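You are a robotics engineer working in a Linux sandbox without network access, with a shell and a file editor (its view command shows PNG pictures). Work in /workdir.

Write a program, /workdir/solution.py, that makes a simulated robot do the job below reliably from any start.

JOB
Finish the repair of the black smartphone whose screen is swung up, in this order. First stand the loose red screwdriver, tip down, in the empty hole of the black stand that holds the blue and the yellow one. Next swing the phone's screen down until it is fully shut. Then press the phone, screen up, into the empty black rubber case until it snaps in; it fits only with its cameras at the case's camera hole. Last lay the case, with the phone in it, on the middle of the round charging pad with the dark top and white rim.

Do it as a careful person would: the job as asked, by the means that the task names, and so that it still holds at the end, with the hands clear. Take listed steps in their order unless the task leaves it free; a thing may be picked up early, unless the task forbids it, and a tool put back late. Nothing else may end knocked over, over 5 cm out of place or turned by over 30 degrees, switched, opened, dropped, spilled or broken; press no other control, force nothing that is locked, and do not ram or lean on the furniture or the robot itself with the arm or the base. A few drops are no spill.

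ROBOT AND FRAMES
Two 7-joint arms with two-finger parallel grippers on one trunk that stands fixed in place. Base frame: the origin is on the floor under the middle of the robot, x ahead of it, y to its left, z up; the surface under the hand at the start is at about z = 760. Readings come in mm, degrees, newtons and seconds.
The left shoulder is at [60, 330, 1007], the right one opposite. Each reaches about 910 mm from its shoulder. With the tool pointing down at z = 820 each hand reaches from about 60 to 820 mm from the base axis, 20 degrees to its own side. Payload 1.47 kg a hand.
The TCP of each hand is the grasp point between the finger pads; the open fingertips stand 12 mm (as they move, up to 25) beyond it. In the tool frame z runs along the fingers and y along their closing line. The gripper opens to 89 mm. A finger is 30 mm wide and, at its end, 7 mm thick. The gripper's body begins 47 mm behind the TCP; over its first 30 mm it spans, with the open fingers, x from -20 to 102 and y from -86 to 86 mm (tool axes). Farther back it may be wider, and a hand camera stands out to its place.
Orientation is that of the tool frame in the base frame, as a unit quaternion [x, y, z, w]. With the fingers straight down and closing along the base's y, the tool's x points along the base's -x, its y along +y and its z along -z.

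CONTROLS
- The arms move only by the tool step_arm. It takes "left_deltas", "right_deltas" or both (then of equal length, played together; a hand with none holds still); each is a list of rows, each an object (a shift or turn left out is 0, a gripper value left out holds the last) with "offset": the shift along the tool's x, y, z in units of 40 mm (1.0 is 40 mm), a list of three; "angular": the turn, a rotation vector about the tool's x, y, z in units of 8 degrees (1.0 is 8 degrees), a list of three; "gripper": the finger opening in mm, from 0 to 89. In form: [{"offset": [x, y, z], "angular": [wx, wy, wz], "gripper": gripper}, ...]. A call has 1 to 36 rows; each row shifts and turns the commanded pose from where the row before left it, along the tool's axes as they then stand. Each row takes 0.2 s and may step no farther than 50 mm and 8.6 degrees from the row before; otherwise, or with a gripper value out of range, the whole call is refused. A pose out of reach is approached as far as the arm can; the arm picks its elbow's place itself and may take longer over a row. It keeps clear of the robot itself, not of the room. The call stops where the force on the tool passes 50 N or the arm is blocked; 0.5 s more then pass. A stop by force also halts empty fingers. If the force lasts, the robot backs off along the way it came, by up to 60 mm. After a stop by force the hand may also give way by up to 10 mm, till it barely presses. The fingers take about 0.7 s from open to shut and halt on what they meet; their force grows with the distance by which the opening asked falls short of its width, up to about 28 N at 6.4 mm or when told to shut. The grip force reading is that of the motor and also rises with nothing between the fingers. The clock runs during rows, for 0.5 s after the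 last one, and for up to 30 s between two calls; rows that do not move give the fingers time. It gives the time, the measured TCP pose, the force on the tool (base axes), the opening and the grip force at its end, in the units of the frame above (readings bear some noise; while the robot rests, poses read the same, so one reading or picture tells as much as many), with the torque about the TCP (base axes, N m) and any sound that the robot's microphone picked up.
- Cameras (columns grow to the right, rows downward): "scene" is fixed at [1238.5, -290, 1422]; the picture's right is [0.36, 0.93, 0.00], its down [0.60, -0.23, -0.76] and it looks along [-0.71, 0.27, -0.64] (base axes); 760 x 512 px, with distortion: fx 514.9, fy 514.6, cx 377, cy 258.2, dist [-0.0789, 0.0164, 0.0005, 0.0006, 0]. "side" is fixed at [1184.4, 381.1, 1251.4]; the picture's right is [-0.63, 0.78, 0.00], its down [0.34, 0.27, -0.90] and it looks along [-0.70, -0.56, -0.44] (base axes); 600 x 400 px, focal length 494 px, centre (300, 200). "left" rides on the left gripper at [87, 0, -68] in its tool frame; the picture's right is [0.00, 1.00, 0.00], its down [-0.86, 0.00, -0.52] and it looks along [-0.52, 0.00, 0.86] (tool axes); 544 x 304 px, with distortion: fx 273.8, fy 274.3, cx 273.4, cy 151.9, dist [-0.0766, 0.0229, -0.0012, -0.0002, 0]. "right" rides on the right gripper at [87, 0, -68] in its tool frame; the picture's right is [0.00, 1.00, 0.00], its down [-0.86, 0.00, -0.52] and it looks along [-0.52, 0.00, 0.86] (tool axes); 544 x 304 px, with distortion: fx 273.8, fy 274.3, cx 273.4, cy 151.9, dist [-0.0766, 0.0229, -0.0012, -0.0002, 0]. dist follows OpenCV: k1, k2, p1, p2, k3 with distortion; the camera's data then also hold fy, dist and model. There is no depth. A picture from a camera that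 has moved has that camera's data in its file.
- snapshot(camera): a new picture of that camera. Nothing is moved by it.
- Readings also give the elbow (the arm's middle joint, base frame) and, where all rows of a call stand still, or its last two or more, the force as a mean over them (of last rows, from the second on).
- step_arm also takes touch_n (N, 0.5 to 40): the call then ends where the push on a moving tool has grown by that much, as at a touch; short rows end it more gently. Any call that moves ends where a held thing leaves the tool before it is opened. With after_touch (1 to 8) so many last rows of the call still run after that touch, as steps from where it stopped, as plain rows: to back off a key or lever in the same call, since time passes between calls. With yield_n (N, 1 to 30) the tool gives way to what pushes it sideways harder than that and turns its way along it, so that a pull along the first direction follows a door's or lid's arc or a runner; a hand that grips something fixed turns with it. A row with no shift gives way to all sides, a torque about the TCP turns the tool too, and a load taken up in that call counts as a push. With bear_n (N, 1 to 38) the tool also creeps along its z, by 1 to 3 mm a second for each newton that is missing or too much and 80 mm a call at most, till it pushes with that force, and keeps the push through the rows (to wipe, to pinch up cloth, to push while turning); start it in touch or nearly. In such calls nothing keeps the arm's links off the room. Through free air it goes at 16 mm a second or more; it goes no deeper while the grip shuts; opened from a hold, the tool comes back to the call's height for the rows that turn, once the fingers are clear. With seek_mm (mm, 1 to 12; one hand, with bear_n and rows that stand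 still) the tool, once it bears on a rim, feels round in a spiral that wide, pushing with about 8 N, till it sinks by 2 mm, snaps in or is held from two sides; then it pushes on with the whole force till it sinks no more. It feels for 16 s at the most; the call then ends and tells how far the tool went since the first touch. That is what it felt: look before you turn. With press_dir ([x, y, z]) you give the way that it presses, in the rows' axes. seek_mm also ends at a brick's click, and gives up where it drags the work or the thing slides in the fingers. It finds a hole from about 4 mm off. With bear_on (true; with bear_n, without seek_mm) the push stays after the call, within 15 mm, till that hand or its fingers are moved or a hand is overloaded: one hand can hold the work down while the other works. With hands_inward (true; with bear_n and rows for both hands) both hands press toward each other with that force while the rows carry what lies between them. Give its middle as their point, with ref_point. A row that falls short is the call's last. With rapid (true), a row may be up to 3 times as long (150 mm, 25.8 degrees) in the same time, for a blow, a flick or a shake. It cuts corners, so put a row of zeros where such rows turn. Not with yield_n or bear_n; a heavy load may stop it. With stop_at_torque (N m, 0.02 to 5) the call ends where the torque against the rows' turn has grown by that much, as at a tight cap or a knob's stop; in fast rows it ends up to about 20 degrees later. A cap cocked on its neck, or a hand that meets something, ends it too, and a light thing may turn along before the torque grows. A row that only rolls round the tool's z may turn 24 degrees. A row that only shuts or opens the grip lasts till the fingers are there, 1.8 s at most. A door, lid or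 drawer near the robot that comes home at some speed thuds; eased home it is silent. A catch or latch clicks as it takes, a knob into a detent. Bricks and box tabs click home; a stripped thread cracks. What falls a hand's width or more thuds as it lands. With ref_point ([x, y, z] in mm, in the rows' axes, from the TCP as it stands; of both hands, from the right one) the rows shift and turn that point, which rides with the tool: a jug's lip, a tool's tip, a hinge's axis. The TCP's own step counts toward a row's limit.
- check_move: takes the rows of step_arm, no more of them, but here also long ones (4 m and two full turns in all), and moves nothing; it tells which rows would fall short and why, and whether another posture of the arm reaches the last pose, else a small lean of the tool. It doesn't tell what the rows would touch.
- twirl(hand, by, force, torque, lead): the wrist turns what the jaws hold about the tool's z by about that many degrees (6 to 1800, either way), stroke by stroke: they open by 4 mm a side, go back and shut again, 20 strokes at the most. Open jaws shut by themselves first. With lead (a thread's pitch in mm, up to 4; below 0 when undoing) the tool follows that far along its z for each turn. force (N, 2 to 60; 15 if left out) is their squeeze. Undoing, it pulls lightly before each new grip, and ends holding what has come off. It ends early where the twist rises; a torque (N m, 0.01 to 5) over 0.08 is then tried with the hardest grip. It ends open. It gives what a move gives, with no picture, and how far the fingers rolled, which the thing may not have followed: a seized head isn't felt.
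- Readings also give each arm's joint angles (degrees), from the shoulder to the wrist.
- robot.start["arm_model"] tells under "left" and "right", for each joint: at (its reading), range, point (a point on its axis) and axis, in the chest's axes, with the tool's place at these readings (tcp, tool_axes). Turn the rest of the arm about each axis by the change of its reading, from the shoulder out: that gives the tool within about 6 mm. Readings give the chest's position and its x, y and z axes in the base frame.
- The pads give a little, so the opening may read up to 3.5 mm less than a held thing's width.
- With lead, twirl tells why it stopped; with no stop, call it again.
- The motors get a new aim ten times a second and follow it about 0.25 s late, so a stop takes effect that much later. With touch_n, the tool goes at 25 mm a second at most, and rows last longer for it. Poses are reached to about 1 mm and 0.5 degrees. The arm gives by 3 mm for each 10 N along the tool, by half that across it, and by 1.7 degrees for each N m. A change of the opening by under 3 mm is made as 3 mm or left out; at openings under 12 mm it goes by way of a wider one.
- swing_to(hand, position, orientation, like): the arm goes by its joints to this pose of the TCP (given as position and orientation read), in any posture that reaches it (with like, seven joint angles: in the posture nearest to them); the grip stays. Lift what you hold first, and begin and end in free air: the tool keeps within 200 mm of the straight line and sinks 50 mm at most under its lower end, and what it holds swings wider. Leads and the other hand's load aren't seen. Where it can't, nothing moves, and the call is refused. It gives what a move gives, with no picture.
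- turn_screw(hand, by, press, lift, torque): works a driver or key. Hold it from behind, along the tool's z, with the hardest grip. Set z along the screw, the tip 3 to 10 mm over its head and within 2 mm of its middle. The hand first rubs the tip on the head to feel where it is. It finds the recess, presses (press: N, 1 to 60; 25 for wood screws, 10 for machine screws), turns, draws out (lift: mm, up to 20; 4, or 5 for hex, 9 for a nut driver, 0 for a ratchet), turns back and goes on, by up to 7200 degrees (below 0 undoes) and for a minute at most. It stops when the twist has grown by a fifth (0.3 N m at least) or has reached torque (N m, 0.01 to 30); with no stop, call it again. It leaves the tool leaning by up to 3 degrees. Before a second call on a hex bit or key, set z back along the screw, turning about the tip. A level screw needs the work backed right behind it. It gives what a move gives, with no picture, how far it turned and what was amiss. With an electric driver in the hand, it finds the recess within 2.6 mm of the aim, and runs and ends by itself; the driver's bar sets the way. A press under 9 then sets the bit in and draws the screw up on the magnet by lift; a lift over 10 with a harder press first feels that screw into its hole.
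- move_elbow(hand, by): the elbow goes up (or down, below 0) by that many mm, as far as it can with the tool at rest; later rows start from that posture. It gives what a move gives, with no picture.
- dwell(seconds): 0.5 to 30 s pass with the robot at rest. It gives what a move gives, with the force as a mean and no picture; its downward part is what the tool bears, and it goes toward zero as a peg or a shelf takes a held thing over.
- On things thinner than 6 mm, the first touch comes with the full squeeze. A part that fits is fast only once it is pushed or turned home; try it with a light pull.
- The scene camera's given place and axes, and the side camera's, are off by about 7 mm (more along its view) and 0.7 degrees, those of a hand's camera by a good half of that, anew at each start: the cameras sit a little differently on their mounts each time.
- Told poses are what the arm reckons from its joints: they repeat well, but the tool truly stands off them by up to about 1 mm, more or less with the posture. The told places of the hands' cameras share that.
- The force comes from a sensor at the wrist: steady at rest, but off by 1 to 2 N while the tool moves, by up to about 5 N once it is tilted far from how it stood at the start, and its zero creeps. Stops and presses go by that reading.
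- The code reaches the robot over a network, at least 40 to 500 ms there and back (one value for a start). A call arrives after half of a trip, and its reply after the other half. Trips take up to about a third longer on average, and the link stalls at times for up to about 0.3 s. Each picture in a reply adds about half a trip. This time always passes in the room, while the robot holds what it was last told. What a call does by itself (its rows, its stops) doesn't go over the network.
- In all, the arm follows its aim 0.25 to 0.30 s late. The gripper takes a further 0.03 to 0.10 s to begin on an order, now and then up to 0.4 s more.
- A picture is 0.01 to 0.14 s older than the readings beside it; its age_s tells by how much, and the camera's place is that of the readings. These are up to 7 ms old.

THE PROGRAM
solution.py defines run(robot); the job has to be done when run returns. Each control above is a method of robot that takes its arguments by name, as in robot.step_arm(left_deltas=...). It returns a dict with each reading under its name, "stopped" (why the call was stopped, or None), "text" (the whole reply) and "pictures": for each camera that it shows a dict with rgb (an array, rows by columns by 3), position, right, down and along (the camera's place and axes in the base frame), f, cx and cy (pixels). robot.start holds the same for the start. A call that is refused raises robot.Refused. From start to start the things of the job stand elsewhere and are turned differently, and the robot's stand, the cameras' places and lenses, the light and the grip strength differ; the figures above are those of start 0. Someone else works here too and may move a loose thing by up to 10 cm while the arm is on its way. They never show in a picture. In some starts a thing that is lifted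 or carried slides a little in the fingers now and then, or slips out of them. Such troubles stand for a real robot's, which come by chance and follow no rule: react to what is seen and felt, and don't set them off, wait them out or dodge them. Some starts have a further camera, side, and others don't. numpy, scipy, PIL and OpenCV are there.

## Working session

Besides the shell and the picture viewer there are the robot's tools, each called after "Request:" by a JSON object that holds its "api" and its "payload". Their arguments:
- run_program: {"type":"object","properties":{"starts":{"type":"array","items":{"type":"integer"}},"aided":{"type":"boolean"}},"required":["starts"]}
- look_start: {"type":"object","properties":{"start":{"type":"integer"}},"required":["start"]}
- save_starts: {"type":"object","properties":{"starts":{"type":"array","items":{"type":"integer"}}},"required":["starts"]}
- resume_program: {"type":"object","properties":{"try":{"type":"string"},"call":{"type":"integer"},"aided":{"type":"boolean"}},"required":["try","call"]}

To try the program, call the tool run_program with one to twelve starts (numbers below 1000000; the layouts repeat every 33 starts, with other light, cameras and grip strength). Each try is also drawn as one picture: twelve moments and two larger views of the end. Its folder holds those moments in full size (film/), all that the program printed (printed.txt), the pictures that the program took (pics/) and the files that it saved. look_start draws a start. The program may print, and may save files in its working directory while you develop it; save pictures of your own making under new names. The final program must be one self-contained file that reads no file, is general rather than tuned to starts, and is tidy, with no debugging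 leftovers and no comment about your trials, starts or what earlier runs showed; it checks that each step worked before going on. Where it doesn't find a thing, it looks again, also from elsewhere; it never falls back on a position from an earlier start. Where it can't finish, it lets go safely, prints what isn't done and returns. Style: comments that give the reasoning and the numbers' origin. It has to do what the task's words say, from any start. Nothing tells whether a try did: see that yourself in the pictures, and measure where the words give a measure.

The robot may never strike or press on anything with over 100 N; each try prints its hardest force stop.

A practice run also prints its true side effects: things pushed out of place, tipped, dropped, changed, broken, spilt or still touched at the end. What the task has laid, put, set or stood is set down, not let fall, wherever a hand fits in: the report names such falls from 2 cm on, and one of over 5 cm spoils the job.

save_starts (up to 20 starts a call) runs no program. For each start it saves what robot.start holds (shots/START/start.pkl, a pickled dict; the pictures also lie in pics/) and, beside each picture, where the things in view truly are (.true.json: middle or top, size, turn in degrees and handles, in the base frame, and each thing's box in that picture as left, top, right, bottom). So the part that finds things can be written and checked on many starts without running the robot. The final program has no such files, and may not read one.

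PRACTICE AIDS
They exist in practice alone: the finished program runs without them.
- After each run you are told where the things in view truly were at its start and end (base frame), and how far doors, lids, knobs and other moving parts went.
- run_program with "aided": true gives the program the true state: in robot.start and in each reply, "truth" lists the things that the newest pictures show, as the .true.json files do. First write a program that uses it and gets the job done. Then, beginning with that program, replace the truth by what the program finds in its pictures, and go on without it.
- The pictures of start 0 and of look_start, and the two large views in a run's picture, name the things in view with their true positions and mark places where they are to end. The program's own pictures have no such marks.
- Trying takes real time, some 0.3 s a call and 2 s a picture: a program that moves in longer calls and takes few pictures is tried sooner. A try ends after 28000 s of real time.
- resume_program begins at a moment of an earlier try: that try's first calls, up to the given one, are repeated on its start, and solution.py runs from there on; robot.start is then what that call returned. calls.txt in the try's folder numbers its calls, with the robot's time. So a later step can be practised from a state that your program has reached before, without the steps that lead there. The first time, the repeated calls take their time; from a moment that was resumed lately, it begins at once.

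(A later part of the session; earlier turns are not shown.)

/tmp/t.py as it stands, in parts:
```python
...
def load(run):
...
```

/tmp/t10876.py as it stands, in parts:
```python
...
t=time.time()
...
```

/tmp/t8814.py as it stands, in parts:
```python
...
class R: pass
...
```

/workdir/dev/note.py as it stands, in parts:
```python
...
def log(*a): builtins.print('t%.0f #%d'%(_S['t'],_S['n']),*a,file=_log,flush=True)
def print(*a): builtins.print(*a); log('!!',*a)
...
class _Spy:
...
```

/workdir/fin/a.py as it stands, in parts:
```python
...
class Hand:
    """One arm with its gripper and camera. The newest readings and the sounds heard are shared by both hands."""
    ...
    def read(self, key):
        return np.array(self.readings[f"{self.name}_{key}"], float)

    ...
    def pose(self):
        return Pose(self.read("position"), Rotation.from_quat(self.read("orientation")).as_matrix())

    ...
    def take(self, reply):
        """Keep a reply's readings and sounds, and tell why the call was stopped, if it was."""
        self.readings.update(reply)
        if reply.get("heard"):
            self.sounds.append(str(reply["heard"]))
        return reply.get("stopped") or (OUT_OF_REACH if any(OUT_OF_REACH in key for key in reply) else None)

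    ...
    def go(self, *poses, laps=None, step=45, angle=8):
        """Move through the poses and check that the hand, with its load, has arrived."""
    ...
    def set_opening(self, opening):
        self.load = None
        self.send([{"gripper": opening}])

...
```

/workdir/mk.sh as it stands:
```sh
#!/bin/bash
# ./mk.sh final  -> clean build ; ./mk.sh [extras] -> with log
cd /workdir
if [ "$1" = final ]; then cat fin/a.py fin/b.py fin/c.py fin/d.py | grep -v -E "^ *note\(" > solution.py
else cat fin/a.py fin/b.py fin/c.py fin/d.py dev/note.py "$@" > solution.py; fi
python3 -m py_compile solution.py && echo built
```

```bash
cd /workdir && cat fin/c.py
```

```text
# ----------------------------------------------------------------------------------------------------------------------
# Step 1: the screwdriver into its stand
# ----------------------------------------------------------------------------------------------------------------------

# Things are carried no higher than they need to clear what lies about. For the screwdriver that is twice the height
# of the pouches and spare parts.
LOW = TABLE + 38
OVER_TUBES = TABLE + 110  # the tip's height while it is turned upright: level with the other screwdrivers' tops
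SOCKET_FLOOR = TABLE + 4
CARRYING = {"step": 30, "angle": 7}  # a row's length and turn with a load: 150 mm and 35 degrees a second


def rod_in(socket, colour, views):
    """How well a handle of that colour, leaning as its play allows, shows over a socket; and where its top is."""
    tops = grid(socket, 24, 2.0, TABLE + 110).reshape(-1, 1, 3)
    pivot = socket + 33 * UP
    rods = pivot + (tops - pivot) * np.linspace(0.2, 1, 16)[:, None]
    scores = np.prod([colour(view.colours(rods)[0]).mean(1) for view in views], axis=0) ** (1 / len(views))
    return scores.max(), np.average(tops[:, 0], axis=0, weights=np.maximum(scores - 0.9 * scores.max(), 1e-9))


def check_stand(bench):
    """The socket without blue or yellow, the sides from which a hand gets at it, and whether red stands in it."""
    stand = bench.find(STAND)
    sockets = stand.point(SOCKETS)
    (reds, red_tops), (blues, blue_tops), (yellows, yellow_tops) = (
        zip(*(rod_in(socket, colour, bench.close_views) for socket in sockets)) for colour in (red, blue, yellow))
    empty, b, y = max(itertools.permutations(range(3)), key=lambda order: blues[order[1]] + yellows[order[2]])
    note('sockets', STAND, stand, np.round([reds, blues, yellows], 2).tolist())
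    bench.rods = np.array([*sockets, red_tops[empty], blue_tops[b], yellow_tops[y]])
    # An outer socket is approached from its end of the row, the middle one from across it.
    sides = ((180, 155, 205, 135, 225), (90, -90), (0, -25, 25, -45, 45))[empty]
    return sockets[empty], [stand.yaw + side for side in sides], reds[empty] > 0.45


def driver_grip(driver, lean):
    """The tool's pose for taking the lying screwdriver, the hand leaning back over the handle's end.

    With the screwdriver upright the hand then slopes down by the same lean, and its camera sees the tip from below
    it. The fingers' lower corner takes the handle 80 mm from the tip, or more with less lean, which keeps that
    camera off the bench; the corner itself stays just clear of the bench.
    """
    R = tool(driver.yaw + 180, lean)
    p = driver.point(DRIVER_TIP + [80 + 1.3 * (30 - lean), 0, 0]) - R @ [-10, 0, 20]
    corner = fingertip(DRIVER.width) * np.cos(np.radians(lean)) + 15 * np.sin(np.radians(lean))
    return Pose(p, R).at_height(driver.point([25, 0, 0])[2] + corner + 0.3)


def driver_upright(load_pose, socket, side, tip_height):
    """The tool's pose, on that side of the socket, that holds the screwdriver upright with its tip over it."""
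    axis = load_pose.R[:, 0]
    R = tool(side, np.degrees(np.arctan2(axis[0], -axis[2])))
    R = tipping(R @ axis, UP) @ R
    return Pose(np.r_[socket[:2], tip_height] - R @ load_pose.point(DRIVER_TIP), R)


def backed_off(pose):
    """The tool's pose drawn back along its fingers till they are clear of the handle and the stand."""
    return pose + -70 * pose.R[:, 2]


def way_round_screen(phone, start, goal):
    """Points that lead round behind the raised screen. Before it is the bench's edge, where a slip loses the load.

    They lie on an ellipse that leaves room for the hand and its load, between the tangents from start and goal.
    """
    middle, room = np.array([0, -42]), np.array([165, 80])
    ends = [(phone.local(point)[:2] - middle) / room for point in (start, goal)]
    first, last = (np.arctan2(x, -y) for x, y in ends)
    sign = np.copysign(1, last - first)
    joins, leaves = (sign * np.arccos(1 / max(np.hypot(*end), 1)) for end in ends)
    return [phone.point([*middle + room * [np.sin(angle), -np.cos(angle)], 0])
            for angle in np.arange(first + joins, last - leaves, sign / 2)]


def low_ways(start, phone, socket, twists=(0,)):
    """Ways to where the hand rises: round the screen up to 160 mm from the stand, then ever shorter, at last none.

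    Each comes with each of the twists, by which the hand turns about the vertical as it sets out.
    """
    spots = [spot for spot in (start.p, *way_round_screen(phone, start.p, socket)) if apart(spot, socket) > 160]
    spots += [socket + 160 * heading(bearing(spot - socket)) for spot in spots[-1:]]
    return [[start, *(Pose(spot, turn(UP, twist) @ start.R).at_height(start.p[2]) for spot in spots[1:count])]
            for count in range(len(spots), 1, -1) for twist in twists] + [[start]]


def fetch_driver(bench, phone, driver):
    """Bring a screwdriver that has got among other things back to the bare spot, where the hand has room to lean."""
    driver, spot = driver.level(driver.p[2]), bench.bare_spot
    tall = np.r_[bench.rods, phone.point(grid((0, -45), (70, 0), 10, 84))[:, 0]]  # with the screen's upper edge
    spots = [driver.p, *way_round_screen(phone, driver.p, spot.p), spot.p]
    options, short = [], wrap(spot.yaw - driver.yaw)
    for flip, swing in itertools.product((0, 180), (short, short - np.copysign(360, short))):
        hold = Pose([12, 0, fingertip(28) + 1], tool(flip))  # upright over the handle's middle
        yaws = driver.yaw + swing * np.linspace(0, 1, len(spots))
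        route = [Pose(p, turn(UP, yaw)).at_height(LOW) for p, yaw in zip(spots, yaws)]
        room = min(box.distance((driver * hold).local(tall)).min() for box in HAND_OUTLINE)
        poses = [pose * hold for pose in (driver + 70 * UP, driver, *route)]
        options.append((max(10 - room, 0) / 3 + abs(swing) / 90, (hold, route), poses))
    hand, (hold, route) = bench.choose(options)
    hand.set_opening(28)
    hand.touch(driver * hold + -8 * UP, 2.5, step=3)  # down to whatever it lies on
    hand.grasp(DRIVER, hand.pose * hold.inverse())
    hand.go(hand.placing(route[0]), step=10)
    hand.go(*map(hand.placing, route[1:]), **CARRYING)
    hand.touch(hand.placing(spot + -5 * UP), 2.5, step=3)
    hand.release()
    bench.poses[DRIVER] = spot
    hand.rise(CRUISE)


def pick_driver(bench, phone, socket, sides):
    """Lift the screwdriver in a grip from which it can be stood in the socket. Returns the hand and its side."""
    driver, spot = bench.find(DRIVER), bench.bare_spot
    if spot and (apart(driver.p, spot.p) > 60 or abs(wrap(driver.yaw - spot.yaw)) > 30):
        fetch_driver(bench, phone, driver)
        driver = bench.find(DRIVER)
    driver = bench.poses[DRIVER] = driver.level()

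    # Preferred are the steeper hand, the side straight off the stand and the low way.
    options = []
    for lean, side in itertools.product((30, 20), sides):
        grip = driver_grip(driver, lean)
        over, home = (driver_upright(grip.inverse() * driver, socket, side, z) for z in (OVER_TUBES, SOCKET_FLOOR))
        ways = low_ways(grip + (LOW - TABLE) * UP, phone, socket)
        for cost, low in ((0, ways[0]), (6, ways[-1])):
            poses = [grip + 60 * UP, grip, *low, low[-1].at_height(over.p[2]), over, home, backed_off(home)]
            options.append((cost + (30 - lean) / 4 + sides.index(side) / 2, (lean, side), poses))
    hand, (lean, side) = bench.choose(options)

    hand.set_opening(35)
    driver = bench.close_in(hand, DRIVER, lambda pose: driver_grip(pose, lean) + 60 * UP)
    hand.go(driver_grip(driver, lean) + 20 * UP)
    driver = bench.close_in(hand, DRIVER, lambda pose: driver_grip(pose, lean) + 20 * UP)
    grip = driver_grip(driver, lean)
    hand.touch(grip + -1 * UP)
    hand.grasp(DRIVER, driver + (hand.pose.p[2] - grip.p[2]) * UP)
    bench.bare_spot = spot or driver + -25 * driver.R[:, 0]  # toward the tip, for more room behind the handle
    hand.go(hand.placing(hand.held.at_height(LOW)), step=10)
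    return hand, side


def plan_upending(hand, low, socket, sides):
    """How to rise at the end of a low way and get over the socket: (side, poses, laps), or None.

    The arm has to manage the rest as well, down and away again, with 25 mm to spare: the slow rows that feel for
    the hole leave it in a slightly different posture than the check's.
    """
    for side, tilt_last in itertools.product(sides, (False, True)):
        over, deep = (driver_upright(hand.load_pose, socket, side, z) for z in (OVER_TUBES, SOCKET_FLOOR - 25))
        turned = [Pose(over.p + 30 * UP, tool(side))] if tilt_last else []
        poses = [*low[1:], low[-1].at_least(over.p[2]), *turned, over, over + -50 * UP]
        laps = hand.plan([*poses, deep, backed_off(deep)], **CARRYING)
        if laps:
            note('carry', None, None, len(low), round(low[-1].yaw - low[0].yaw), side, tilt_last, laps)
            return side, poses, laps
    return None


def carry_to_socket(hand, phone, socket, sides):
    """Bring the screwdriver upright over the socket, and return the side that the hand is on."""
    # A hand that leans along its arm straightens the wrist, which may then flip over and run into its limits. So it
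    # is rather turned further off the arm's direction, and toward it only where the reach is needed.
    off = np.copysign(45, wrap(hand.pose.yaw - bearing(hand.pose.p - hand.shoulder)))
    for low in low_ways(hand.pose, phone, socket, (off, 0, -off)):
        if hand.plan(low, **CARRYING) and plan_upending(hand, low, socket, sides):
            hand.go(*low, **CARRYING)
            break
    plan = plan_upending(hand, [hand.pose], socket, sides)  # anew, from the posture that the arm has come to
    if not plan:
        raise Trouble(f"the {hand.name} arm can't carry the screwdriver to the stand")
    side, poses, laps = plan
    hand.go(*poses, laps=laps, **CARRYING)
    return side


def watch_driver(hand):
    """Measure how far the screwdriver has slid along its length. One picture can't tell a lean along its view."""
    slack = np.array([8, 1.5, 0.5, 0.02, 0.02, 1.5, 1])
    pose, support = fit(DRIVER, [hand.look(past_load=False)], hand.held, slack, (12, 8, 5, 3, 1.5, 1.5))
    note('watch', DRIVER, pose, round(support, 2), hand.held.local(pose.point(DRIVER_TIP)) - DRIVER_TIP)
    # A handle that ends about a blade's length off may as well be held the wrong way up.
    if support < 0.35 or np.linalg.norm(pose.p - hand.held.p) > 18:
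        raise Trouble("the screwdriver has shifted in the fingers")
    hand.load_pose = hand.pose.inverse() * pose


def feel_into_socket(hand, socket, side):
    """Lower the screwdriver to the socket's floor.

    The thin blade enters easily, but the handle, which meets the tube's rim with the tip 20 mm high, has only 1 mm
    of play a side. So spots round the aim are tried, the nearest first. They spread further toward and away from
    the camera, as it judges that direction worst.
    """
    def at(height, along=0.0, across=0.0):
        return driver_upright(hand.load_pose, socket + turn(UP, side) @ [along, across, 0], side, TABLE + height)

    hand.go(at(50))
    if hand.touch(at(25), step=3):
        raise Trouble("the screwdriver's tip missed the hole")
    spots = itertools.product(np.arange(-4.8, 5, 1.6), (0, -1.4, 1.4))
    for spot in sorted(spots, key=lambda spot: np.hypot(spot[0], 2.5 * spot[1])):
        hand.go(at(24.5, *spot))
        note('peck', DRIVER, hand.held, np.array(spot))
        if not hand.touch(at(15, *spot), 2.5, step=1):
            hand.touch(at(-5, *spot), 2.5, step=1.5)  # right onto the floor, or the tip skids aside when let go
            return
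    raise Trouble("the screwdriver's handle won't enter the hole")


def stand_driver(bench):
    socket, sides, standing = check_stand(bench)
    if standing:
        return
    phone = bench.poses.get(OPEN_PHONE) or bench.find(OPEN_PHONE)
    hand, planned = pick_driver(bench, phone, socket, sides)
    side = carry_to_socket(hand, phone, socket, sorted(sides, key=lambda side: side != planned))
    watch_driver(hand)
    feel_into_socket(hand, socket, side)

    # Before letting go: the handle's lower end has to be hidden by the tube, not in front of it.
    neck = hand.held.point(grid((-27, 0), (3, 2), 1.0, 6))
    note('inserted', DRIVER, hand.held, hand.held.point(DRIVER_TIP) - socket, hand.read('joint angles').round())
    if red(hand.look(past_load=False).colours(neck)[0]).mean() > 0.3:
        raise Trouble("the screwdriver didn't go into the hole")
    hand.release()
    hand.go(backed_off(hand.pose), step=20)
    bench.poses[DRIVER] = Pose(socket, np.eye(3))
    if not check_stand(bench)[2]:
        raise Trouble("the screwdriver isn't in the stand")


# ----------------------------------------------------------------------------------------------------------------------
# Step 2: the screen shut
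# ----------------------------------------------------------------------------------------------------------------------

def screen_arc(phone, flip):
    """Tool poses with which the shut fingertips fold the screen down.

    They come from over the phone, above the screen's 84 mm, go down behind it and follow it round on an arc that
    stays on the 72 mm wide screen. The arc's centre lies half the two fingers' thickness behind the hinge. They end
    10 mm over the screen's free edge, where it latches.
    """
    arc = [(0, -45 + 58 * np.cos(angle), 8 + 58 * np.sin(angle)) for angle in np.radians(np.arange(125, 14, -10))]
    spots = [(0, 0, 105), (*arc[0][:2], 105), *arc, (0, 29, 18)]
    return [Pose(phone.point(spot) + fingertip(0) * UP, tool(phone.yaw + flip)) for spot in spots]


def shut_screen(bench):
    # An earlier attempt may have left the screen down but not latched.
    lowered = bench.poses.get(SHUT_PHONE)
    phone = lowered and not bench.inspect(OPEN_PHONE, lowered) and bench.inspect(SHUT_PHONE, lowered)
    is_up = not phone
    phone = phone or bench.find(OPEN_PHONE)
    hand, flip = bench.choose([(0, flip, screen_arc(phone, flip)[::7]) for flip in (0, 180)])
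    hand.set_opening(0)
    if is_up:
        phone = bench.close_in(hand, OPEN_PHONE, lambda pose: screen_arc(pose, flip)[0])
        hand.sounds.clear()
        hand.go(*screen_arc(phone, flip)[1:3], step=20)
        hand.go(*screen_arc(phone, flip)[3:], step=7)
        bench.poses[SHUT_PHONE] = phone
    latch = screen_arc(phone, flip)[-1]
    hand.go(latch, step=20)
    hand.touch(latch + -14 * UP)
    # The click is the proof. A screen found lying within 2 mm of shut may have clicked before.
    was_shut = not is_up and hand.pose.p[2] < latch.p[2] - 8
    if not hand.press_until("click") and not was_shut:
        raise Trouble("the screen didn't click shut")


# ----------------------------------------------------------------------------------------------------------------------
# Taking and carrying the phone, bare or in its case
# ----------------------------------------------------------------------------------------------------------------------

# The TCP's height at which fingers that hold the phone just clear the case's rim.
ABOVE_RIM = TABLE + CASED_PHONE.thickness + 0.3 + fingertip(SHUT_PHONE.width)

# The keys on the phone's side lie from x = 18 to 38; fingers 30 mm wide at this x keep 11 mm from them.
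OFF_KEYS = -8


def flat_hold(model, flip, along):
    """The tool's pose, in a flat thing's frame, that holds it across its width, the fingertips short of its back."""
    return Pose([along, 0, fingertip(model.width) + 2.3], tool(flip))


def room_by_stand(bench, thing, hold):
    """The gap that a held flat thing and the hand leave to the stand's tubes (radius 12) and the handles' tops."""
    rods = (thing * hold).local(bench.rods)
    gaps = [(box.distance(rods) - np.repeat([12, 4], 3)).min() for box in HAND_OUTLINE]
    return min(*gaps, CASE_BOX.distance(thing.local(bench.rods[:3])).min() - 12)


def flat_routes(bench, thing, hold, height, goals):
    """For each sense of turning, the best (cost, the thing's route, the tool's poses) to the goals at that height.

    A route may bow away from the stand. It is charged for passing it by less than 15 mm, for the bow and the turn.
    """
    start, goal = thing.level(max(height, thing.p[2] + 15)), goals[0]
    outward = unit(np.cross(goal.p - start.p + [1e-3, 0, 0], UP))
    outward *= np.sign(outward @ (start.p - bench.rods[1]))
    half = wrap(goal.yaw - start.yaw) / 2
    for swing in (half, half - np.sign(half) * 180):
        routes = []
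        for bow in (0, 40, 80, 120):
            route = [start, Pose((start.p + goal.p) / 2 + bow * outward, turn(UP, start.yaw + swing)), *goals]
            rooms = np.array([room_by_stand(bench, pose, hold) for pose in path(start, route[1:], None, 20, 12)])
            tight = np.maximum(15 - rooms, 0)
            routes.append((tight.max() ** 2 / 40 + tight.mean() / 4 + bow / 80 + abs(swing) / 90, route))
        cost, route = min(routes, key=lambda entry: entry[0])
        yield cost, route, [pose * hold for pose in (thing + 70 * UP, thing, *route)]


def feel_pose(hand, model, thing, hold):
    """Correct a flat thing's height and tilt, which pictures from above tell poorly, by three touches on its top."""
    hand.set_opening(0)
    points = []
    for x, y in ((30, 0), (-30, 16), (-30, -16)):
        spot = thing * Pose([x, y, model.thickness + fingertip(0)], hold.R)
        hand.go(spot + 16 * UP)
        if not hand.touch(spot + -14 * UP, 2.5, step=1.5):
            raise Trouble(f"the {model.name} can't be felt where it was seen")
        points.append(hand.pose.point([0, 0, fingertip(0)]))
    hand.go(spot + 30 * UP)
    hand.set_opening(89)
    normal = unit(np.cross(points[1] - points[0], points[2] - points[0]))
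    rise = ((points[0] - thing.p) @ normal - model.thickness - 0.5) / normal[2]
    felt = Pose(thing.p + rise * UP, tipping(thing.R[:, 2], normal) @ thing.R)
    note('felt', model, felt, 'tilt', felt.tilt, 'seen', thing.p[2], thing.tilt)
    return felt.level() if felt.p[2] < TABLE + 2 else felt


def pick_flat(bench, hand, model, hold, case=None):
    """Grasp a flat thing from the hover 70 mm over it. case is the empty case's pose, on which it may lie."""
    hidden = case and case.point(CASED_PHONE.hull)
    hand.set_opening(89)
    thing = bench.close_in(hand, model, lambda pose: pose * hold + 70 * UP, hidden)
    if bench.attempt or thing.tilt > 0.5 or abs(thing.p[2] - TABLE) > 1:  # it may lie on something
        bench.poses[model] = feel_pose(hand, model, thing, hold)
    hand.go(bench.poses[model] * hold + 20 * UP)
    thing = bench.close_in(hand, model, lambda pose: pose * hold + 20 * UP, hidden)
    on_case = case and CASE_BOX.distance(case.local(thing.p)) < 0
    for along in (hold.p[0], -30, -52):  # where a finger lands on something, further from the keys' end
        grip = (thing * Pose([along, *hold.p[1:]], hold.R)).at_least(ABOVE_RIM if on_case else 0)
        hand.go(grip + 20 * UP)
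        hand.touch(grip, 4, step=3)
        if hand.pose.p[2] < grip.p[2] + 3.5:
            across = hand.pose.R[:, 1]  # shutting centres the thing between the fingers
            hand.grasp(model, thing + across * (across @ (hand.pose.p - thing.p)))
            return
        hand.go(grip + 20 * UP)
    raise Trouble(f"the fingers met something beside the {model.name}")


# ----------------------------------------------------------------------------------------------------------------------
# Step 3: the phone into its case
# ----------------------------------------------------------------------------------------------------------------------

# Heights felt over the case. Its floor is 2 mm thick, so the seated phone reaches 10 mm; with one edge on the rim
# its middle is at 14 or more, and on both rims at 18.
EMPTY, SEATED, BETWEEN_RIMS = 6.5, 11.5, 13


def watch_phone(hand, case, reaches, least):
    """Measure where the phone sits in the fingers by now, and take that over if its end is off by more than least."""
    before, view = hand.held, hand.look(past_load=False).without(case.point(CASED_PHONE.hull))
    slack = np.array([20, 1, 0.02, 0.02, 0.02, 1, 0.5])  # the fingers let it slide only along its length
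    pose, support = fit(SHUT_PHONE, [view], before, slack, reaches)
    note('watch', hand.load, pose, round(support, 2), before.local(pose.p))
    if support < 0.35:
        raise Trouble("the phone has shifted in the fingers")
    if apart(pose.point([73, 0, 0]), before.point([73, 0, 0])) > least:
        hand.load_pose = hand.pose.inverse() * pose


def peeks_at_case(bench, case, hold):
    """Two poses of the held phone from which the camera sees past it to the case's two long sides."""
    peeks = []
    for side in (-1, 1):
        spots = [Pose(case.point(hold.R @ [14, side * aside, -30]), case.R) for aside in (36, 28, 20, 12)]
        peeks.append(next((spot for spot in spots if room_by_stand(bench, spot, hold) > 3), spots[-1]))
    return peeks


def lower_into_case(bench, phone, case):
    """Lay the phone between the case's rims, their +x ends together. Returns the hand and its hold.

    The play is under a millimetre. So the case is measured last by the hand that holds the phone, in nearly the
    posture in which it lays it down, and the errors that the two measurements share drop out.
    """
    options = []
    for flip in (0, 180):
        hold = flat_hold(SHUT_PHONE, flip, OFF_KEYS)
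        peeks = sorted(peeks_at_case(bench, case, hold), key=lambda pose: apart(pose.p, phone.p))
        options += [(cost, (hold, route), poses)
                    for cost, route, poses in flat_routes(bench, phone, hold, TABLE + 30, [*peeks, case + 8 * UP])]
    hand, (hold, (start, via, *peeks, _)) = bench.choose(options)
    pick_flat(bench, hand, SHUT_PHONE, hold, case)
    if phone.p[2] < TABLE + 2:
        watch_phone(hand, case, (4, 2, 1.5, 1.5), 0)  # still on the bench, at a known height
    hand.go(hand.placing(start), step=10)

    # If it stays on the rim twice, it is left there for press_home to work in.
    for approach in (via, case + 25 * UP):
        hand.go(hand.placing(approach), hand.placing(peeks[0]), **CARRYING)
        views = [hand.look()]
        hand.go(hand.placing(peeks[1]), step=20)
        views.append(hand.look())
        seen, support = fit(CASED_PHONE, views, case, reaches=(6, 4, 2, 1.5, 1.5))
        note('peek', CASE, seen, round(support, 2), case.local(seen.p), wrap(seen.yaw - case.yaw))
        if support < 0.7:
            raise Trouble("the case is not where it was")
        case = bench.poses[CASE] = seen.level()
        watch_phone(hand, case, (10, 6, 3, 1.5, 1.5), 3)
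        hand.go(hand.placing(case + 14 * UP), step=10)
        hand.settle(hand.placing(case + 14 * UP))
        hand.touch(hand.placing(case + 4 * UP), 2.5, step=1.5)
        note('rise', SHUT_PHONE, hand.held, hand.held.p - case.p)
        if hand.held.p[2] < TABLE + 9:  # its back is below the rim
            break
    hand.release()
    bench.poses[SHUT_PHONE] = case
    hand.go(hand.pose + 35 * UP, step=20)
    return hand, hold


def feel_screen(hand, case, hold, along):
    """The height at which the fingertips, 20 mm apart, meet something that far along the case's middle line."""
    spot = case * Pose([along, 0, fingertip(20)], hold.R)
    hand.go(spot + 26 * UP)
    hand.touch(spot + 5 * UP, step=1.5)
    note('top', SHUT_PHONE, case, along, hand.pose.p[2] - spot.p[2], hand.sounds)
    return hand.pose.p[2] - spot.p[2]


def nudge_phone(bench, hand, hold, ends):
    """Work a phone off the rim, given the heights of its +x and -x ends.

    Pinching it over the case's middle line centres it across. An end that lies higher is on the rim, and is then
    drawn inward till the other end meets the wall.
    """
    case = bench.poses[CASE]
    high_end = np.sign(ends[0] - ends[1]) * (np.ptp(ends) > 2.5)
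    end_hold = Pose([58 * high_end or OFF_KEYS, *hold.p[1:]], hold.R)
    grip = (case * (end_hold if room_by_stand(bench, case, end_hold) > 5 else hold)).at_least(ABOVE_RIM)
    hand.set_opening(89)
    hand.go(grip + 25 * UP)
    hand.touch(grip, 4, step=3)
    hand.set_opening(SHUT_PHONE.width - 3)
    note('nudge', None, None, ends, hand.opening)
    if high_end:
        lifted = grip + 2 * UP
        hand.go(lifted, lifted + -6 * high_end * case.R[:, 0], step=2)
    hand.set_opening(89)
    hand.rise(hand.pose.p[2] + 35)


def press_home(bench, hand, hold):
    """Press the phone in till it snaps; False if the case is empty. One that lies on the rim is never forced."""
    case = bench.poses[CASE]
    for _ in range(4):
        hand.set_opening(20)
        height = feel_screen(hand, case, hold, 0)
        if height < EMPTY:
            return False
        if (height < BETWEEN_RIMS or hand.heard("snap")) and hand.press_until("snap"):
            return True
        ends = [feel_screen(hand, case, hold, along) for along in (40, -40)]
        hand.rise(hand.pose.p[2] + 30)
        if min(ends) < EMPTY:
            raise Trouble("the phone lies askew on the case")
        if hand.heard("snap"):
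            return True
        nudge_phone(bench, hand, hold, ends)
    if max(ends) > SEATED:  # otherwise it is home at both ends after the hardest press, though unheard
        raise Trouble("the phone doesn't snap in")
    return True


def case_phone(bench):
    case, phone = bench.poses.get(CASE), bench.poses[SHUT_PHONE]
    if case and apart(case.p, phone.p) < 120:
        # An earlier attempt left the two black things together, so each is measured with the other masked out.
        phone = bench.inspect(SHUT_PHONE, phone, case.point(CASED_PHONE.hull))
        views = [view.without(phone and phone.point(SHUT_PHONE.hull)) for view in bench.close_views]
        seen, support = fit(CASED_PHONE, views, case, reaches=(10, 6, 3, 1.5))
        note('refit', CASE, seen, support)
        case = bench.poses[CASE] = seen if support > 0.6 else case
    else:
        case = bench.find(CASE)
        phone = bench.find(SHUT_PHONE, case.point(CASED_PHONE.hull))

    if phone and apart(phone.p, case.p) > 8:
        hand, hold = lower_into_case(bench, phone, case)
    else:  # it lies within the case's outline already, which touch will confirm
        holds = [flat_hold(SHUT_PHONE, flip, OFF_KEYS) for flip in (0, 180)]
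        hand, hold = bench.choose([(-min(room_by_stand(bench, case, hold), 15), hold,
                                    [case * hold + 70 * UP, case * hold]) for hold in holds])
    if not press_home(bench, hand, hold):
        hand.rise(CRUISE)
        bench.find(SHUT_PHONE, bench.poses[CASE].point(CASED_PHONE.hull))
        raise Trouble("the case is still empty")
    bench.poses[CASED_PHONE] = bench.poses[CASE]
```

```bash
cd /workdir && cat fin/d.py; cat dev/x_rel.py; cat dev/note.py
```

```text
# ----------------------------------------------------------------------------------------------------------------------
# Step 4: the case onto the pad
# ----------------------------------------------------------------------------------------------------------------------

CORD_RADIUS = 2.5

# A way onto the pad, in the case's own axes. The case, turned to yaw and held at x = grip, travels at that height,
# comes down back mm behind and aside mm beside its place, and slides there. That place is off mm beside the middle.
Way = collections.namedtuple("Way", "cost yaw grip off back aside height")


def trace_cord(views, top):
    """Points of the pad's cord, which is stiff and may arch over the pad's top.

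    Each view marks thin lines that are darker than their sides and as dark as the pad. The cord lies at the height
    where the views agree on such a line.
    """
    lines = []
    for view in views:
        tone = np.log(unblackness(cv2.GaussianBlur(view.rgb, None, 0.7)) + 10)
        sides = cv2.morphologyEx(tone, cv2.MORPH_CLOSE, cv2.getStructuringElement(cv2.MORPH_ELLIPSE, (11, 11)))
        black = np.median(view.colours(grid(top, 24, 3.0, top[2]), tone)[0])
        line = ramp(sides - tone, 0.1, 0.3) * ramp(black - tone, -0.15, 0.1)
        lines.append(cv2.GaussianBlur(line.astype(np.float32), None, 1.2))

    plane, heights, agreement = grid(top, 140, 1.0, top[2]), np.arange(-8, 45, 1.0), []
    for height in heights:
        line, seen = map(np.array, zip(*(view.colours(plane + height * UP, image)
                                         for view, image in zip(views, lines))))
        mean = np.where(seen, line + 0.02, 1).prod(0) ** (1 / np.maximum(seen.sum(0), 1))
        agreement.append(mean * (seen.sum(0) >= min(3, len(views))))
    agreement = ndimage.gaussian_filter(np.array(agreement), 1.0)
    best, height = agreement.max(0), heights[agreement.argmax(0)]

    # Keep the crest, where it is high enough to meet the case, and of that the runs too long to be chance.
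    crest = (best > 0.45) & (best > 0.93 * cv2.dilate(best, np.ones((3, 3)))) & (height > -2)
    points = (plane + height[..., None] * UP)[crest]
    if not len(points):
        return points
    points = points[np.unique(points // CORD_RADIUS, axis=0, return_index=True)[1]]
    runs = connected_components(cdist(points, points) < 2 * CORD_RADIUS)[1]
    return points[[np.ptp(points[runs == run], axis=0).max() > 12 for run in runs]]


def trace_blocks(views, top):
    """Borders of black blocks, such as the plug, that all views show 18 mm over the pad; put at the case's height."""
    plane = grid(top, 200, 2.0, top[2] + 18)
    shade, seen = map(np.array, zip(*(view.colours(plane, dark(view.rgb)) for view in views)))
    solid = (np.where(seen, shade, 1).min(0) > 0.4) & (seen.sum(0) >= min(3, len(views)))
    solid = ndimage.binary_opening(solid & (np.linalg.norm(plane - top, axis=2) > 55), np.ones((6, 6)))
    return plane[solid & ~ndimage.binary_erosion(solid)][::2] - 13 * UP


def trace_clutter(views, top):
    """Points, 6 mm apart, where the bench round the pad isn't bare: the views show edges there."""
    plane = grid(top, 280, 2.0, TABLE)
    rough, count = 0, 0
    for view in views:
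        colour, seen = view.colours(plane)
        seen = cv2.erode(seen.astype(np.uint8), np.ones((7, 7)))
        edge = cv2.morphologyEx(cv2.GaussianBlur(colour, None, 0.8), cv2.MORPH_GRADIENT, np.ones((5, 5))).max(2)
        rough, count = rough + seen * ramp(edge, 15, 40), count + seen
    # What no view shows comes out at 0.5, as untidy.
    rough = (rough + 0.1) / (count + 0.2) * (np.linalg.norm(plane - top, axis=2) > 55)
    return plane[::3, ::3][rough[::3, ::3] > 0.4]


def intrusions(obstacles, places):
    """How far, in mm, obstacles reach into the room needed at each place: by the case as it comes down, by the
    case as it slides, passing under what is higher than it, and by the fingers. Coming down needs most margin."""
    relative = obstacles - places[:, :, None]
    beside, over = CASE_BOX.distance(relative), obstacles[:, 2] - CASED_PHONE.thickness - 1
    under = np.where(over > 0, np.hypot(np.maximum(beside, 0), over), np.maximum(beside, 2.5 * over))
    relative[..., 1] = np.abs(relative[..., 1]) - np.maximum(obstacles[:, 2], 0) / 5  # fingers spread upward
    fingers = Box(-15, 15, 30, 48).distance(relative)
    return [np.maximum(margin + CORD_RADIUS - room.min(2, initial=99), 0)
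            for margin, room in ((3.5, beside), (1.5, under), (2.5, fingers))]


def ways_onto_pad(obstacles, untidy):
    """The best way onto the pad for each 30 degrees of yaw. Points are taken from the middle of the pad's top.

    A cord that is pushed drags the pad along, and one under the case tilts it. So a way is charged most for
    intrusions, and a little for all that departs from plainly setting the case down, held at its middle.
    """
    places = grid((-81, 0), (81, 39), 3.0, 0)  # the pad's middle has the index (54, 13)
    height = np.clip(obstacles[:, 2].max(initial=0) + PAD_HEIGHT + 7, 42, 60)
    ways = []
    for yaw in range(0, 360, 6):
        local, floor = obstacles @ turn(UP, yaw), untidy @ turn(UP, yaw)
        coming_down, sliding, gripping = intrusions(local[Box(-190, 76, -90, 90).distance(local) < 10], places)
        for back, aside in itertools.product((0, 30, 60, 84, 108), (0, -15, 15, -30, 30)):
            swept = Box(-76 - back, 76, min(aside, 0) - 39, max(aside, 0) + 39, 14)
            effort = np.hypot(back, 2 * aside) / 50 + np.sum(swept.distance(floor) < 10) / 80
            share = np.linspace(1, 0, 1 + int(max(back, abs(aside)) / 3))
            for off, grip in itertools.product(range(-9, 10, 3), (-9, -18, -27, -39, -51)):
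                i = np.round(54 - share * back / 3).astype(int)
                j = np.round(13 + (off + share * aside) / 3).astype(int)
                landing = 4 * coming_down[i[0], j[0]] + 2 * gripping[i[0] + grip // 3, j[0]]
                rubbing = np.sum(sliding[i, j] / 2 + gripping[i + grip // 3, j])
                cost = landing + rubbing + effort + 0.4 * abs(off) + 0.05 * off ** 2 + (grip / 28) ** 2
                ways.append(Way(cost, yaw, grip, off, back, aside, height))
    return [min(way for way in ways if way.yaw // 30 == sector) for sector in range(12)]


def study_pad(bench):
    """Find the pad, look at it from three more sides, and work out the ways onto it."""
    pad = bench.find(PAD)
    views, top = list(bench.close_views), pad.p + PAD_HEIGHT * UP
    hand = bench.hands_near(top)[0]
    bench.make_room(hand)
    for yaw in (125, 0, -125):
        view = hand.look_at(top, bearing(top - hand.shoulder) + yaw, 0)
        views += [view] if view else []
    pad = bench.poses[PAD] = fit(PAD, views, pad)[0]
    top = pad.p + PAD_HEIGHT * UP
    untidy = trace_clutter(views, top)
    bench.ways = ways_onto_pad(np.r_[trace_cord(views, top), trace_blocks(views, top)] - top, untidy - top)
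    bench.untidy = untidy[np.linalg.norm(untidy - top, axis=1) > 165]  # nearer things are traced, or flat


def on_pad(pad, yaw, along, across, height=PAD_HEIGHT):
    """The case's pose at that yaw, shifted from the pad's middle along its own axes."""
    return Pose(pad.p + turn(UP, yaw) @ [along, across, height], turn(UP, yaw))


def slide_home(bench, hand, home):
    """Bring the held case to its place, 1.5 mm clear so as not to drag the pad, then set it down and let go."""
    if apart(hand.held.p, home.p) > 3:
        height = max(hand.held.p[2], home.p[2]) + 1.5
        hand.go(hand.placing(hand.held.level(height)), step=5, angle=2)
        hand.touch(hand.placing(home.at_height(height)), 4, step=4)
        note('slid', CASED_PHONE, hand.held, hand.held.p - home.p, hand.read('force'))
        hand.touch(hand.pose.at_height(hand.placing(home).p[2] - 1), 2.5, step=1)
    bench.poses[CASED_PHONE] = hand.held.level(home.p[2])
    hand.release()
    hand.go(hand.pose + 60 * UP, step=15)


def peek_at_pad(bench, hand):
    """Check, past the held case, that the pad is still there, and whether the case has drooped in the fingers."""
    pad, view = bench.poses[PAD], hand.look(past_load=False)
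    seen, support = fit(PAD, [view.without(hand.held.point(CASED_PHONE.hull))], pad)
    note('peek', PAD, seen, support, seen.p - pad.p)
    if support < 0.4 or apart(seen.p, pad.p) > 5:
        bench.ways = None
        raise Trouble("the pad is not where it was")
    held, support = fit(CASED_PHONE, [view], hand.held, np.array([20, 1, 3, 0.02, 6, 1, 0.3]), (10, 6, 3, 1.5, 1.5))
    note('droop', CASED_PHONE, held, held.tilt, support)
    if support > 0.8 and held.tilt > 2.3:  # one picture tells the tilt to about 2 degrees
        hand.load_pose = hand.pose.inverse() * held


def carry_to_pad(bench, case):
    pad, options = bench.poses[PAD], []
    for way, flip in itertools.product(bench.ways, (0, 180)):
        hold = flat_hold(CASED_PHONE, flip, way.grip)
        entry, home = on_pad(pad, way.yaw, -way.back, way.off + way.aside), on_pad(pad, way.yaw, 0, way.off)
        # On the way the case halts 80 mm to one side, with the pad before the camera.
        peeks = [on_pad(pad, way.yaw, -25 * hold.R[0, 0] - way.grip, aside, way.height) for aside in (-80, 80)]
        peek = max(peeks, key=lambda pose: min(room_by_stand(bench, pose, hold), 20) * 20 - apart(pose.p, case.p))
        # What stands further off may be tall, like a bottle, so being low near it is charged as well.
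        low = [(CASE_BOX, peek), (CASE_BOX, entry), *((box, entry * hold) for box in HAND_OUTLINE)]
        risk = np.sum(np.min([box.distance(pose.local(bench.untidy)) for box, pose in low], axis=0) < 15) / 6
        goals = [peek, entry.at_height(peek.p[2]), entry, home]
        options += [(way.cost + risk + cost, (way, hold, route), poses)
                    for cost, route, poses in flat_routes(bench, case, hold, TABLE + 42, goals)]
    hand, (way, hold, (start, via, peek, above, entry, home)) = bench.choose(options)
    note('way', None, None, [round(float(x), 1) for x in way], round(hold.yaw), hand.name, [start, via, peek, above, home], hold)
    bench.way = way, hold
    pick_flat(bench, hand, CASED_PHONE, hold)
    hand.go(hand.placing(start), step=10)
    hand.go(hand.placing(via), hand.placing(peek), **CARRYING)
    peek_at_pad(bench, hand)
    hand.go(hand.placing(above), step=25)
    hand.touch(hand.placing(entry + -0.5 * UP), 2.5, step=3)
    note('down', CASED_PHONE, hand.held, hand.held.p - entry.p, hand.read('force'))
    slide_home(bench, hand, home)


def shift_on_pad(bench, case):
    """Take a case that lies partly on the pad to its place without lifting it, as the cord may be over it."""
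    way, hold = bench.way
    home = on_pad(bench.poses[PAD], way.yaw, 0, way.off)
    hand, _ = bench.choose([(0, None, [case * hold + 70 * UP, case * hold, home * hold])])
    pick_flat(bench, hand, CASED_PHONE, hold)
    slide_home(bench, hand, home)


def lies_on_middle(bench, case, within):
    """Whether the last close look shows the case flat, near the pad's middle, and the green charging sign on it.

    The pad may have shifted under it, so it is measured again by the strips of its rim that show beside the case.
    """
    views = [view.without(case.point(CASED_PHONE.hull)) for view in bench.close_views]
    guesses = [Pose(p, np.eye(3)).at_height(TABLE) for p in case.point(grid((0, 0), (24, 8), 8.0, 0)).reshape(-1, 3)]
    pad, support = max((fit(PAD_RIM, views, guess, reaches=(6, 3, 1.5, 1.5)) for guess in guesses),
                       key=lambda result: result[1])
    if support > 0.7:
        bench.poses[PAD] = pad
    screen = case.point(grid((0, 0), 22, 1.0, CASED_PHONE.thickness))
    sign = max(green(view.colours(screen)[0]).sum() for view in views)  # in square mm; the whole sign has 260
    note('laid', CASED_PHONE, case, case.tilt, 'green', sign)
    note('pad', PAD, pad, support, case.local(pad.p))
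    return sign > 60 and apart(case.p, bench.poses[PAD].p) < within and case.tilt < 5


def lay_on_pad(bench):
    if not bench.ways:
        study_pad(bench)
    case = bench.find(CASED_PHONE)
    within = 14  # the 9 mm that a way may give to the cord, and 5 for the pad's shifting and for measuring
    partly_on = bench.way and CASE_BOX.distance(case.local(bench.poses[PAD].p)) < 36
    if not partly_on or bench.attempt == 3:  # where shifting has failed twice, another way is tried
        carry_to_pad(bench, case)
    elif lies_on_middle(bench, case, within):
        return
    else:
        shift_on_pad(bench, case)
        within = 18  # what is left now is the cord's doing, and more pushing would only move the pad
    if not lies_on_middle(bench, bench.find(CASED_PHONE), within):
        raise Trouble("the case isn't flat on the middle of the pad")


# ----------------------------------------------------------------------------------------------------------------------
# The job
# ----------------------------------------------------------------------------------------------------------------------

STEPS = [("stand the red screwdriver in its hole", stand_driver), ("shut the phone's screen", shut_screen),
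         ("press the phone into its case", case_phone), ("lay the case on the charging pad", lay_on_pad)]
ATTEMPTS = 10


def let_go(bench):
    """Set down what is held, keep its place for the next look, and lift both hands clear."""
    for hand in bench.hands:
        if hand.holds:
            try:
                hand.put_back()
            except Trouble:
                if hand.holds:  # the way back is barred: straight down onto whatever is there
                    hand.move([hand.pose.at_height(TABLE + 10)], step=3, touch_n=3)
        if hand.load:
            bench.poses[hand.load] = hand.held.level()
            hand.release()
        hand.rise(CRUISE)


def accomplish(robot, bench, name, step):
    """Begin a step again and again till it has worked; False if it never does."""
    for attempt in range(ATTEMPTS):
        bench.attempt = attempt
        try:
            step(bench)
            return True
        except (Trouble, robot.Refused, ValueError) as trouble:  # the last where pictures give nothing to measure
            print(f"Trying to {name}: {trouble}.")
            let_go(bench)
    return False


def run(robot):
    bench = Bench(robot)
    for number, (name, step) in enumerate(STEPS):
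        if not accomplish(robot, bench, name, step):
            print("Not done: " + "; ".join(undone for undone, _ in STEPS[number:]) + ".")
            break
    for hand in bench.hands:
        hand.park()
def run(robot):
    robot=_Spy(robot)
    h=Hand.__new__(Hand); h.robot=robot; h.name='left'; h.readings=dict(robot.start); h.sounds=[]; h.shoulder=np.array([60,330,1007.]); h.load=None; h.trail=[]
    def show(tag):
        h.take(robot.snapshot(camera='left')); t=_T['red precision screwdriver']; log(tag,t['centre'],t.get('tilt'),h.pose.p,h.opening,h.read('force'))
    show('start')
    h.release(); show('released')
    h.take(robot.dwell(seconds=1)); show('waited')
    p=h.pose
    for d in (8,16,24,40,70):
        h.go(p+-d*p.R[:,2],step=20); show(d)

import builtins, pickle, time
np.set_printoptions(precision=1, suppress=True, linewidth=200)
_log=open('log.txt','w'); _T={}; _S={'t':0,'n':0}
def log(*a): builtins.print('t%.0f #%d'%(_S['t'],_S['n']),*a,file=_log,flush=True)
def print(*a): builtins.print(*a); log('!!',*a)
_NAMES={'case':('black phone case',180),'phone in its case':('black phone case',180),'open phone':('black smartphone',180),'shut phone':('black smartphone',180),'red screwdriver':('red precision screwdriver',-90),'screwdriver stand':('black driver stand',90),'charging pad':('charging pad',0)}
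def note(tag,model,pose,*a):
    s=''
    if tag=='way':
        *a,route,hold=a; t=_T.get('black driver stand')
        if t:
            R=turn(UP,t['yaw']+135); b=np.array(t['centre'],float)+R@[367,50,0]; L=path(route[0],route[1:],[0]*9,10,5)
            a+=['bottle',min(CASE_BOX.distance(p.local(b)) for p in L)-25,min(box.distance((p*hold).local(b)) for p in L for box in HAND_OUTLINE)-25]
    if model is not None:
        n,dy=_NAMES[model.name]; t=_T.get(n); s='%s %s yaw %.1f'%(model.name,pose.p,pose.yaw)
        if t:
            c=np.array(t.get('centre',t.get('top')),float); mid=pose.point([0,0,6 if model is DRIVER else 3])
            s+=' ERR %s %.1f tilt %s/%.0f'%(mid-c,(pose.yaw-t['yaw']-dy+model.period/2)%model.period-model.period/2,t.get('tilt'),np.degrees(np.arcsin(np.clip(pose.R[2,0],-1,1))))
    log(tag,s,*[round(x,2) if isinstance(x,float) else x for x in a])
class _Spy:
    def __init__(s,robot): s.r=robot; s.start=robot.start; s.Refused=robot.Refused; s.see(robot.start)
    def see(s,r):
        _S['t']=r.get('t',_S['t'])
        for t in r.get('truth') or []: _T[t['name']]=t
    def __getattr__(s,n):
        def f(**k):
            _S['n']+=1
            try: r=getattr(s.r,n)(**k)
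            except s.r.Refused as e: log('   refused',n,k.get('hand'),np.array(k.get('position',0)),str(e)[:90]); raise
            s.see(r)
            if n=='snapshot': _S['pic']=r['pictures'][k['camera']]
            if n=='check_move' and any('short' in x for x in r): log('   short',list(k)[0],r['text'][:110].replace('\n',' '))
            if r.get('stopped') and 'as much as was asked' not in r['stopped']: log('   STOP',r['stopped'][:100])
            for kk in r:
                if n!='check_move' and 'out of reach' in kk: log('   REACH',n,len(k.get('left_deltas') or k.get('right_deltas') or []),str(r[kk])[:110])
            if r.get('heard'): log('   heard',r['heard'])
            if n in('swing_to','step_arm'):
                h=k.get('hand') or ('left' if 'left_deltas' in k else 'right'); q=np.array(r[h+'_joint angles'])
                if abs(q[2])>45 or abs(q[4])>70 or q[5]<10 or abs(q[6])>170: log('   posture',n,h,np.array(r[h+'_position']),q.round())
            return r
        return f
_views=[]
_look=Hand.look
def _mylook(self,past_load=True):
    v=_look(self,past_load); _views.append(dict(pic=_S['pic'],n=_S['n'],hand=self.name,p=self.pose.p,R=self.pose.R,w=self.opening,cam=(self.camera.p,self.camera.R),load=self.load and self.load.name,grip=self.load and (self.load_pose.p,self.load_pose.R),truth={k:_T[k] for k,_ in _NAMES.values() if k in _T},q=self.read('joint angles')))
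    return v
Hand.look=_mylook
_run=run
def run(robot):
    t=time.time()
    try: _run(_Spy(robot))
    finally:
        pickle.dump(_views,open('views.pkl','wb')); log('end, real %.0f s'%(time.time()-t))
```

```bash
cd /workdir && ls runs | tail -15; cat runs/056*/log.txt; python3 - <<'EOF'
import json,glob
out=[]
for f in sorted(glob.glob('shots/*/pics/*scene*.true.json'))[:40]:
    d=json.load(open(f))
    L=d if isinstance(d,list) else d.get('things',d)
    out.append([(t['name'][:4],t.get('tilt')) for t in L if 'screwdriver' in t['name']])
for o in out[:20]: print(o)
EOF
```

```text
054_start114
054_start51
054_start83
054_start84
054_start94
054_start99
055_start100
055_start102
055_start4
055_start8
055_start83
055_start84
055_start94
055_start99
056_start4
t199 #1 start [405.0, -177.0, 819.0] 1 [ 382.8 -169.2  846.1] 9.8 [-0.8  0.7  0.5]
t201 #2    posture step_arm left [ 382.8 -169.1  846. ] [ 101.   29.  -38.  120. -102.   27.  -34.]
t201 #3 released [399.0, -179.0, 818.0] 11 [ 382.8 -169.1  846. ] 23.8 [-0.6  0.9  0.2]
t203 #5 waited [399.0, -179.0, 818.0] 11 [ 382.8 -169.1  846. ] 23.8 [-0.8  1.   0.4]
t204 #6    posture step_arm left [ 376.3 -166.1  849.2] [ 102.   27.  -38.  122. -102.   28.  -35.]
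t204 #7 8 [398.0, -178.0, 817.0] 15 [ 376.3 -166.1  849.2] 23.8 [-0.4  0.4  0.3]
t206 #8    posture step_arm left [ 369.1 -164.8  854.4] [ 102.   26.  -38.  123. -101.   29.  -36.]
t206 #9 16 [398.0, -178.0, 817.0] 15 [ 369.1 -164.8  854.4] 23.8 [-0.2  0.7  0.3]
t208 #10    posture step_arm left [ 363.5 -162.1  858. ] [ 103.   24.  -38.  124. -100.   30.  -37.]
t208 #11 24 [398.0, -178.0, 817.0] 15 [ 363.5 -162.1  858. ] 23.8 [-0.9  0.8  0.6]
t209 #12    posture step_arm left [ 350.4 -156.1  866.7] [105.  21. -37. 127. -99.  32. -38.]
t209 #13 40 [398.0, -178.0, 817.0] 15 [ 350.4 -156.1  866.7] 23.8 [-0.8  0.6  0.4]
t211 #14    posture step_arm left [ 325.9 -148.3  881. ] [108.  15. -36. 131. -97.  36. -41.]
t211 #15 70 [398.0, -178.0, 817.0] 15 [ 325.9 -148.3  881. ] 23.8 [-0.4  1.   0. ]
[('red ', 90), ('blue', 3), ('yell', 3)]
[('red ', 90), ('blue', 3), ('yell', 3)]
[('red ', 90), ('blue', 3), ('yell', 3)]
[('red ', 90), ('blue', 3), ('yell', 3)]
[('red ', 90), ('blue', 3), ('yell', 3)]
[('red ', 90), ('blue', 3), ('yell', 3)]
[('red ', 90), ('blue', 3), ('yell', 3)]
[('red ', 90), ('blue', 3), ('yell', 3)]
[('red ', 90), ('blue', 3), ('yell', 3)]
[('red ', 90), ('blue', 3), ('yell', 3)]
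[('red ', 90), ('yell', 3), ('blue', 3)]
[('red ', 90), ('blue', 3), ('yell', 3)]
[('red ', 90), ('blue', 3), ('yell', 3)]
[('red ', 90), ('blue', 3), ('yell', 3)]
[('red ', 90), ('yell', 3), ('blue', 3)]
[('red ', 90), ('blue', 3), ('yell', 3)]
[('red ', 90), ('yell', 4), ('blue', 4)]
[('red ', 90), ('blue', 3), ('yell', 3)]
[('red ', 90), ('blue', 3), ('yell', 3)]
[('red ', 90), ('blue', 3), ('yell', 3)]
```

```bash
cd /workdir && cat > dev/x_rel.py <<'EOF'
def run(robot):
    robot=_Spy(robot)
    h=Hand.__new__(Hand); h.robot=robot; h.name='left'; h.readings=dict(robot.start); h.sounds=[]; h.shoulder=np.array([60,330,1007.]); h.load=None; h.trail=[]
    def show(tag):
        h.take(robot.snapshot(camera='left')); t=_T['red precision screwdriver']; log(tag,t['centre'],t.get('tilt'),h.pose.p,h.opening,h.read('force'))
    show('start'); log(_T['red precision screwdriver'], _T.get('black driver stand'))
    h.set_opening(h.opening+5); show('5')
    h.take(robot.dwell(seconds=1)); show('waited')
    h.set_opening(h.opening+3); show('8')
    h.set_opening(h.opening+3); show('11')
    h.set_opening(h.opening+3); show('14')
    p=h.pose
    for d in (24,70):
        h.go(p+-d*p.R[:,2],step=20); show(d)
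EOF
./mk.sh dev/x_rel.py; grep -n -i -E "peck|inserted" runs/055_start4/log.txt; sed -n 72,82p runs/055_start4/calls.txt | cut -c1-200
```

```text
built
53:t193 #76 peck red screwdriver [ 410.5 -178.9  839.6] yaw -117.5 ERR [-0.1  0.2 -2.4] -120.5 tilt 1/90 [0. 0.]
56:t199 #78 inserted red screwdriver [ 410.8 -179.   816.9] yaw -114.3 ERR [ 0.1  0.  -2.1] -117.3 tilt 1/90 [ 0.6 -0.   1.9] [ 101.   29.  -38.  120. -101.   28.  -35.]
72 188.4 s step_arm
73 188.7 s snapshot
74 189.9 s step_arm
75 192.3 s step_arm
76 193.4 s step_arm
77 196.2 s step_arm
78 199.3 s step_arm
79 199.6 s snapshot
80 200.9 s step_arm
81 202.5 s step_arm
82 204.2 s step_arm
```

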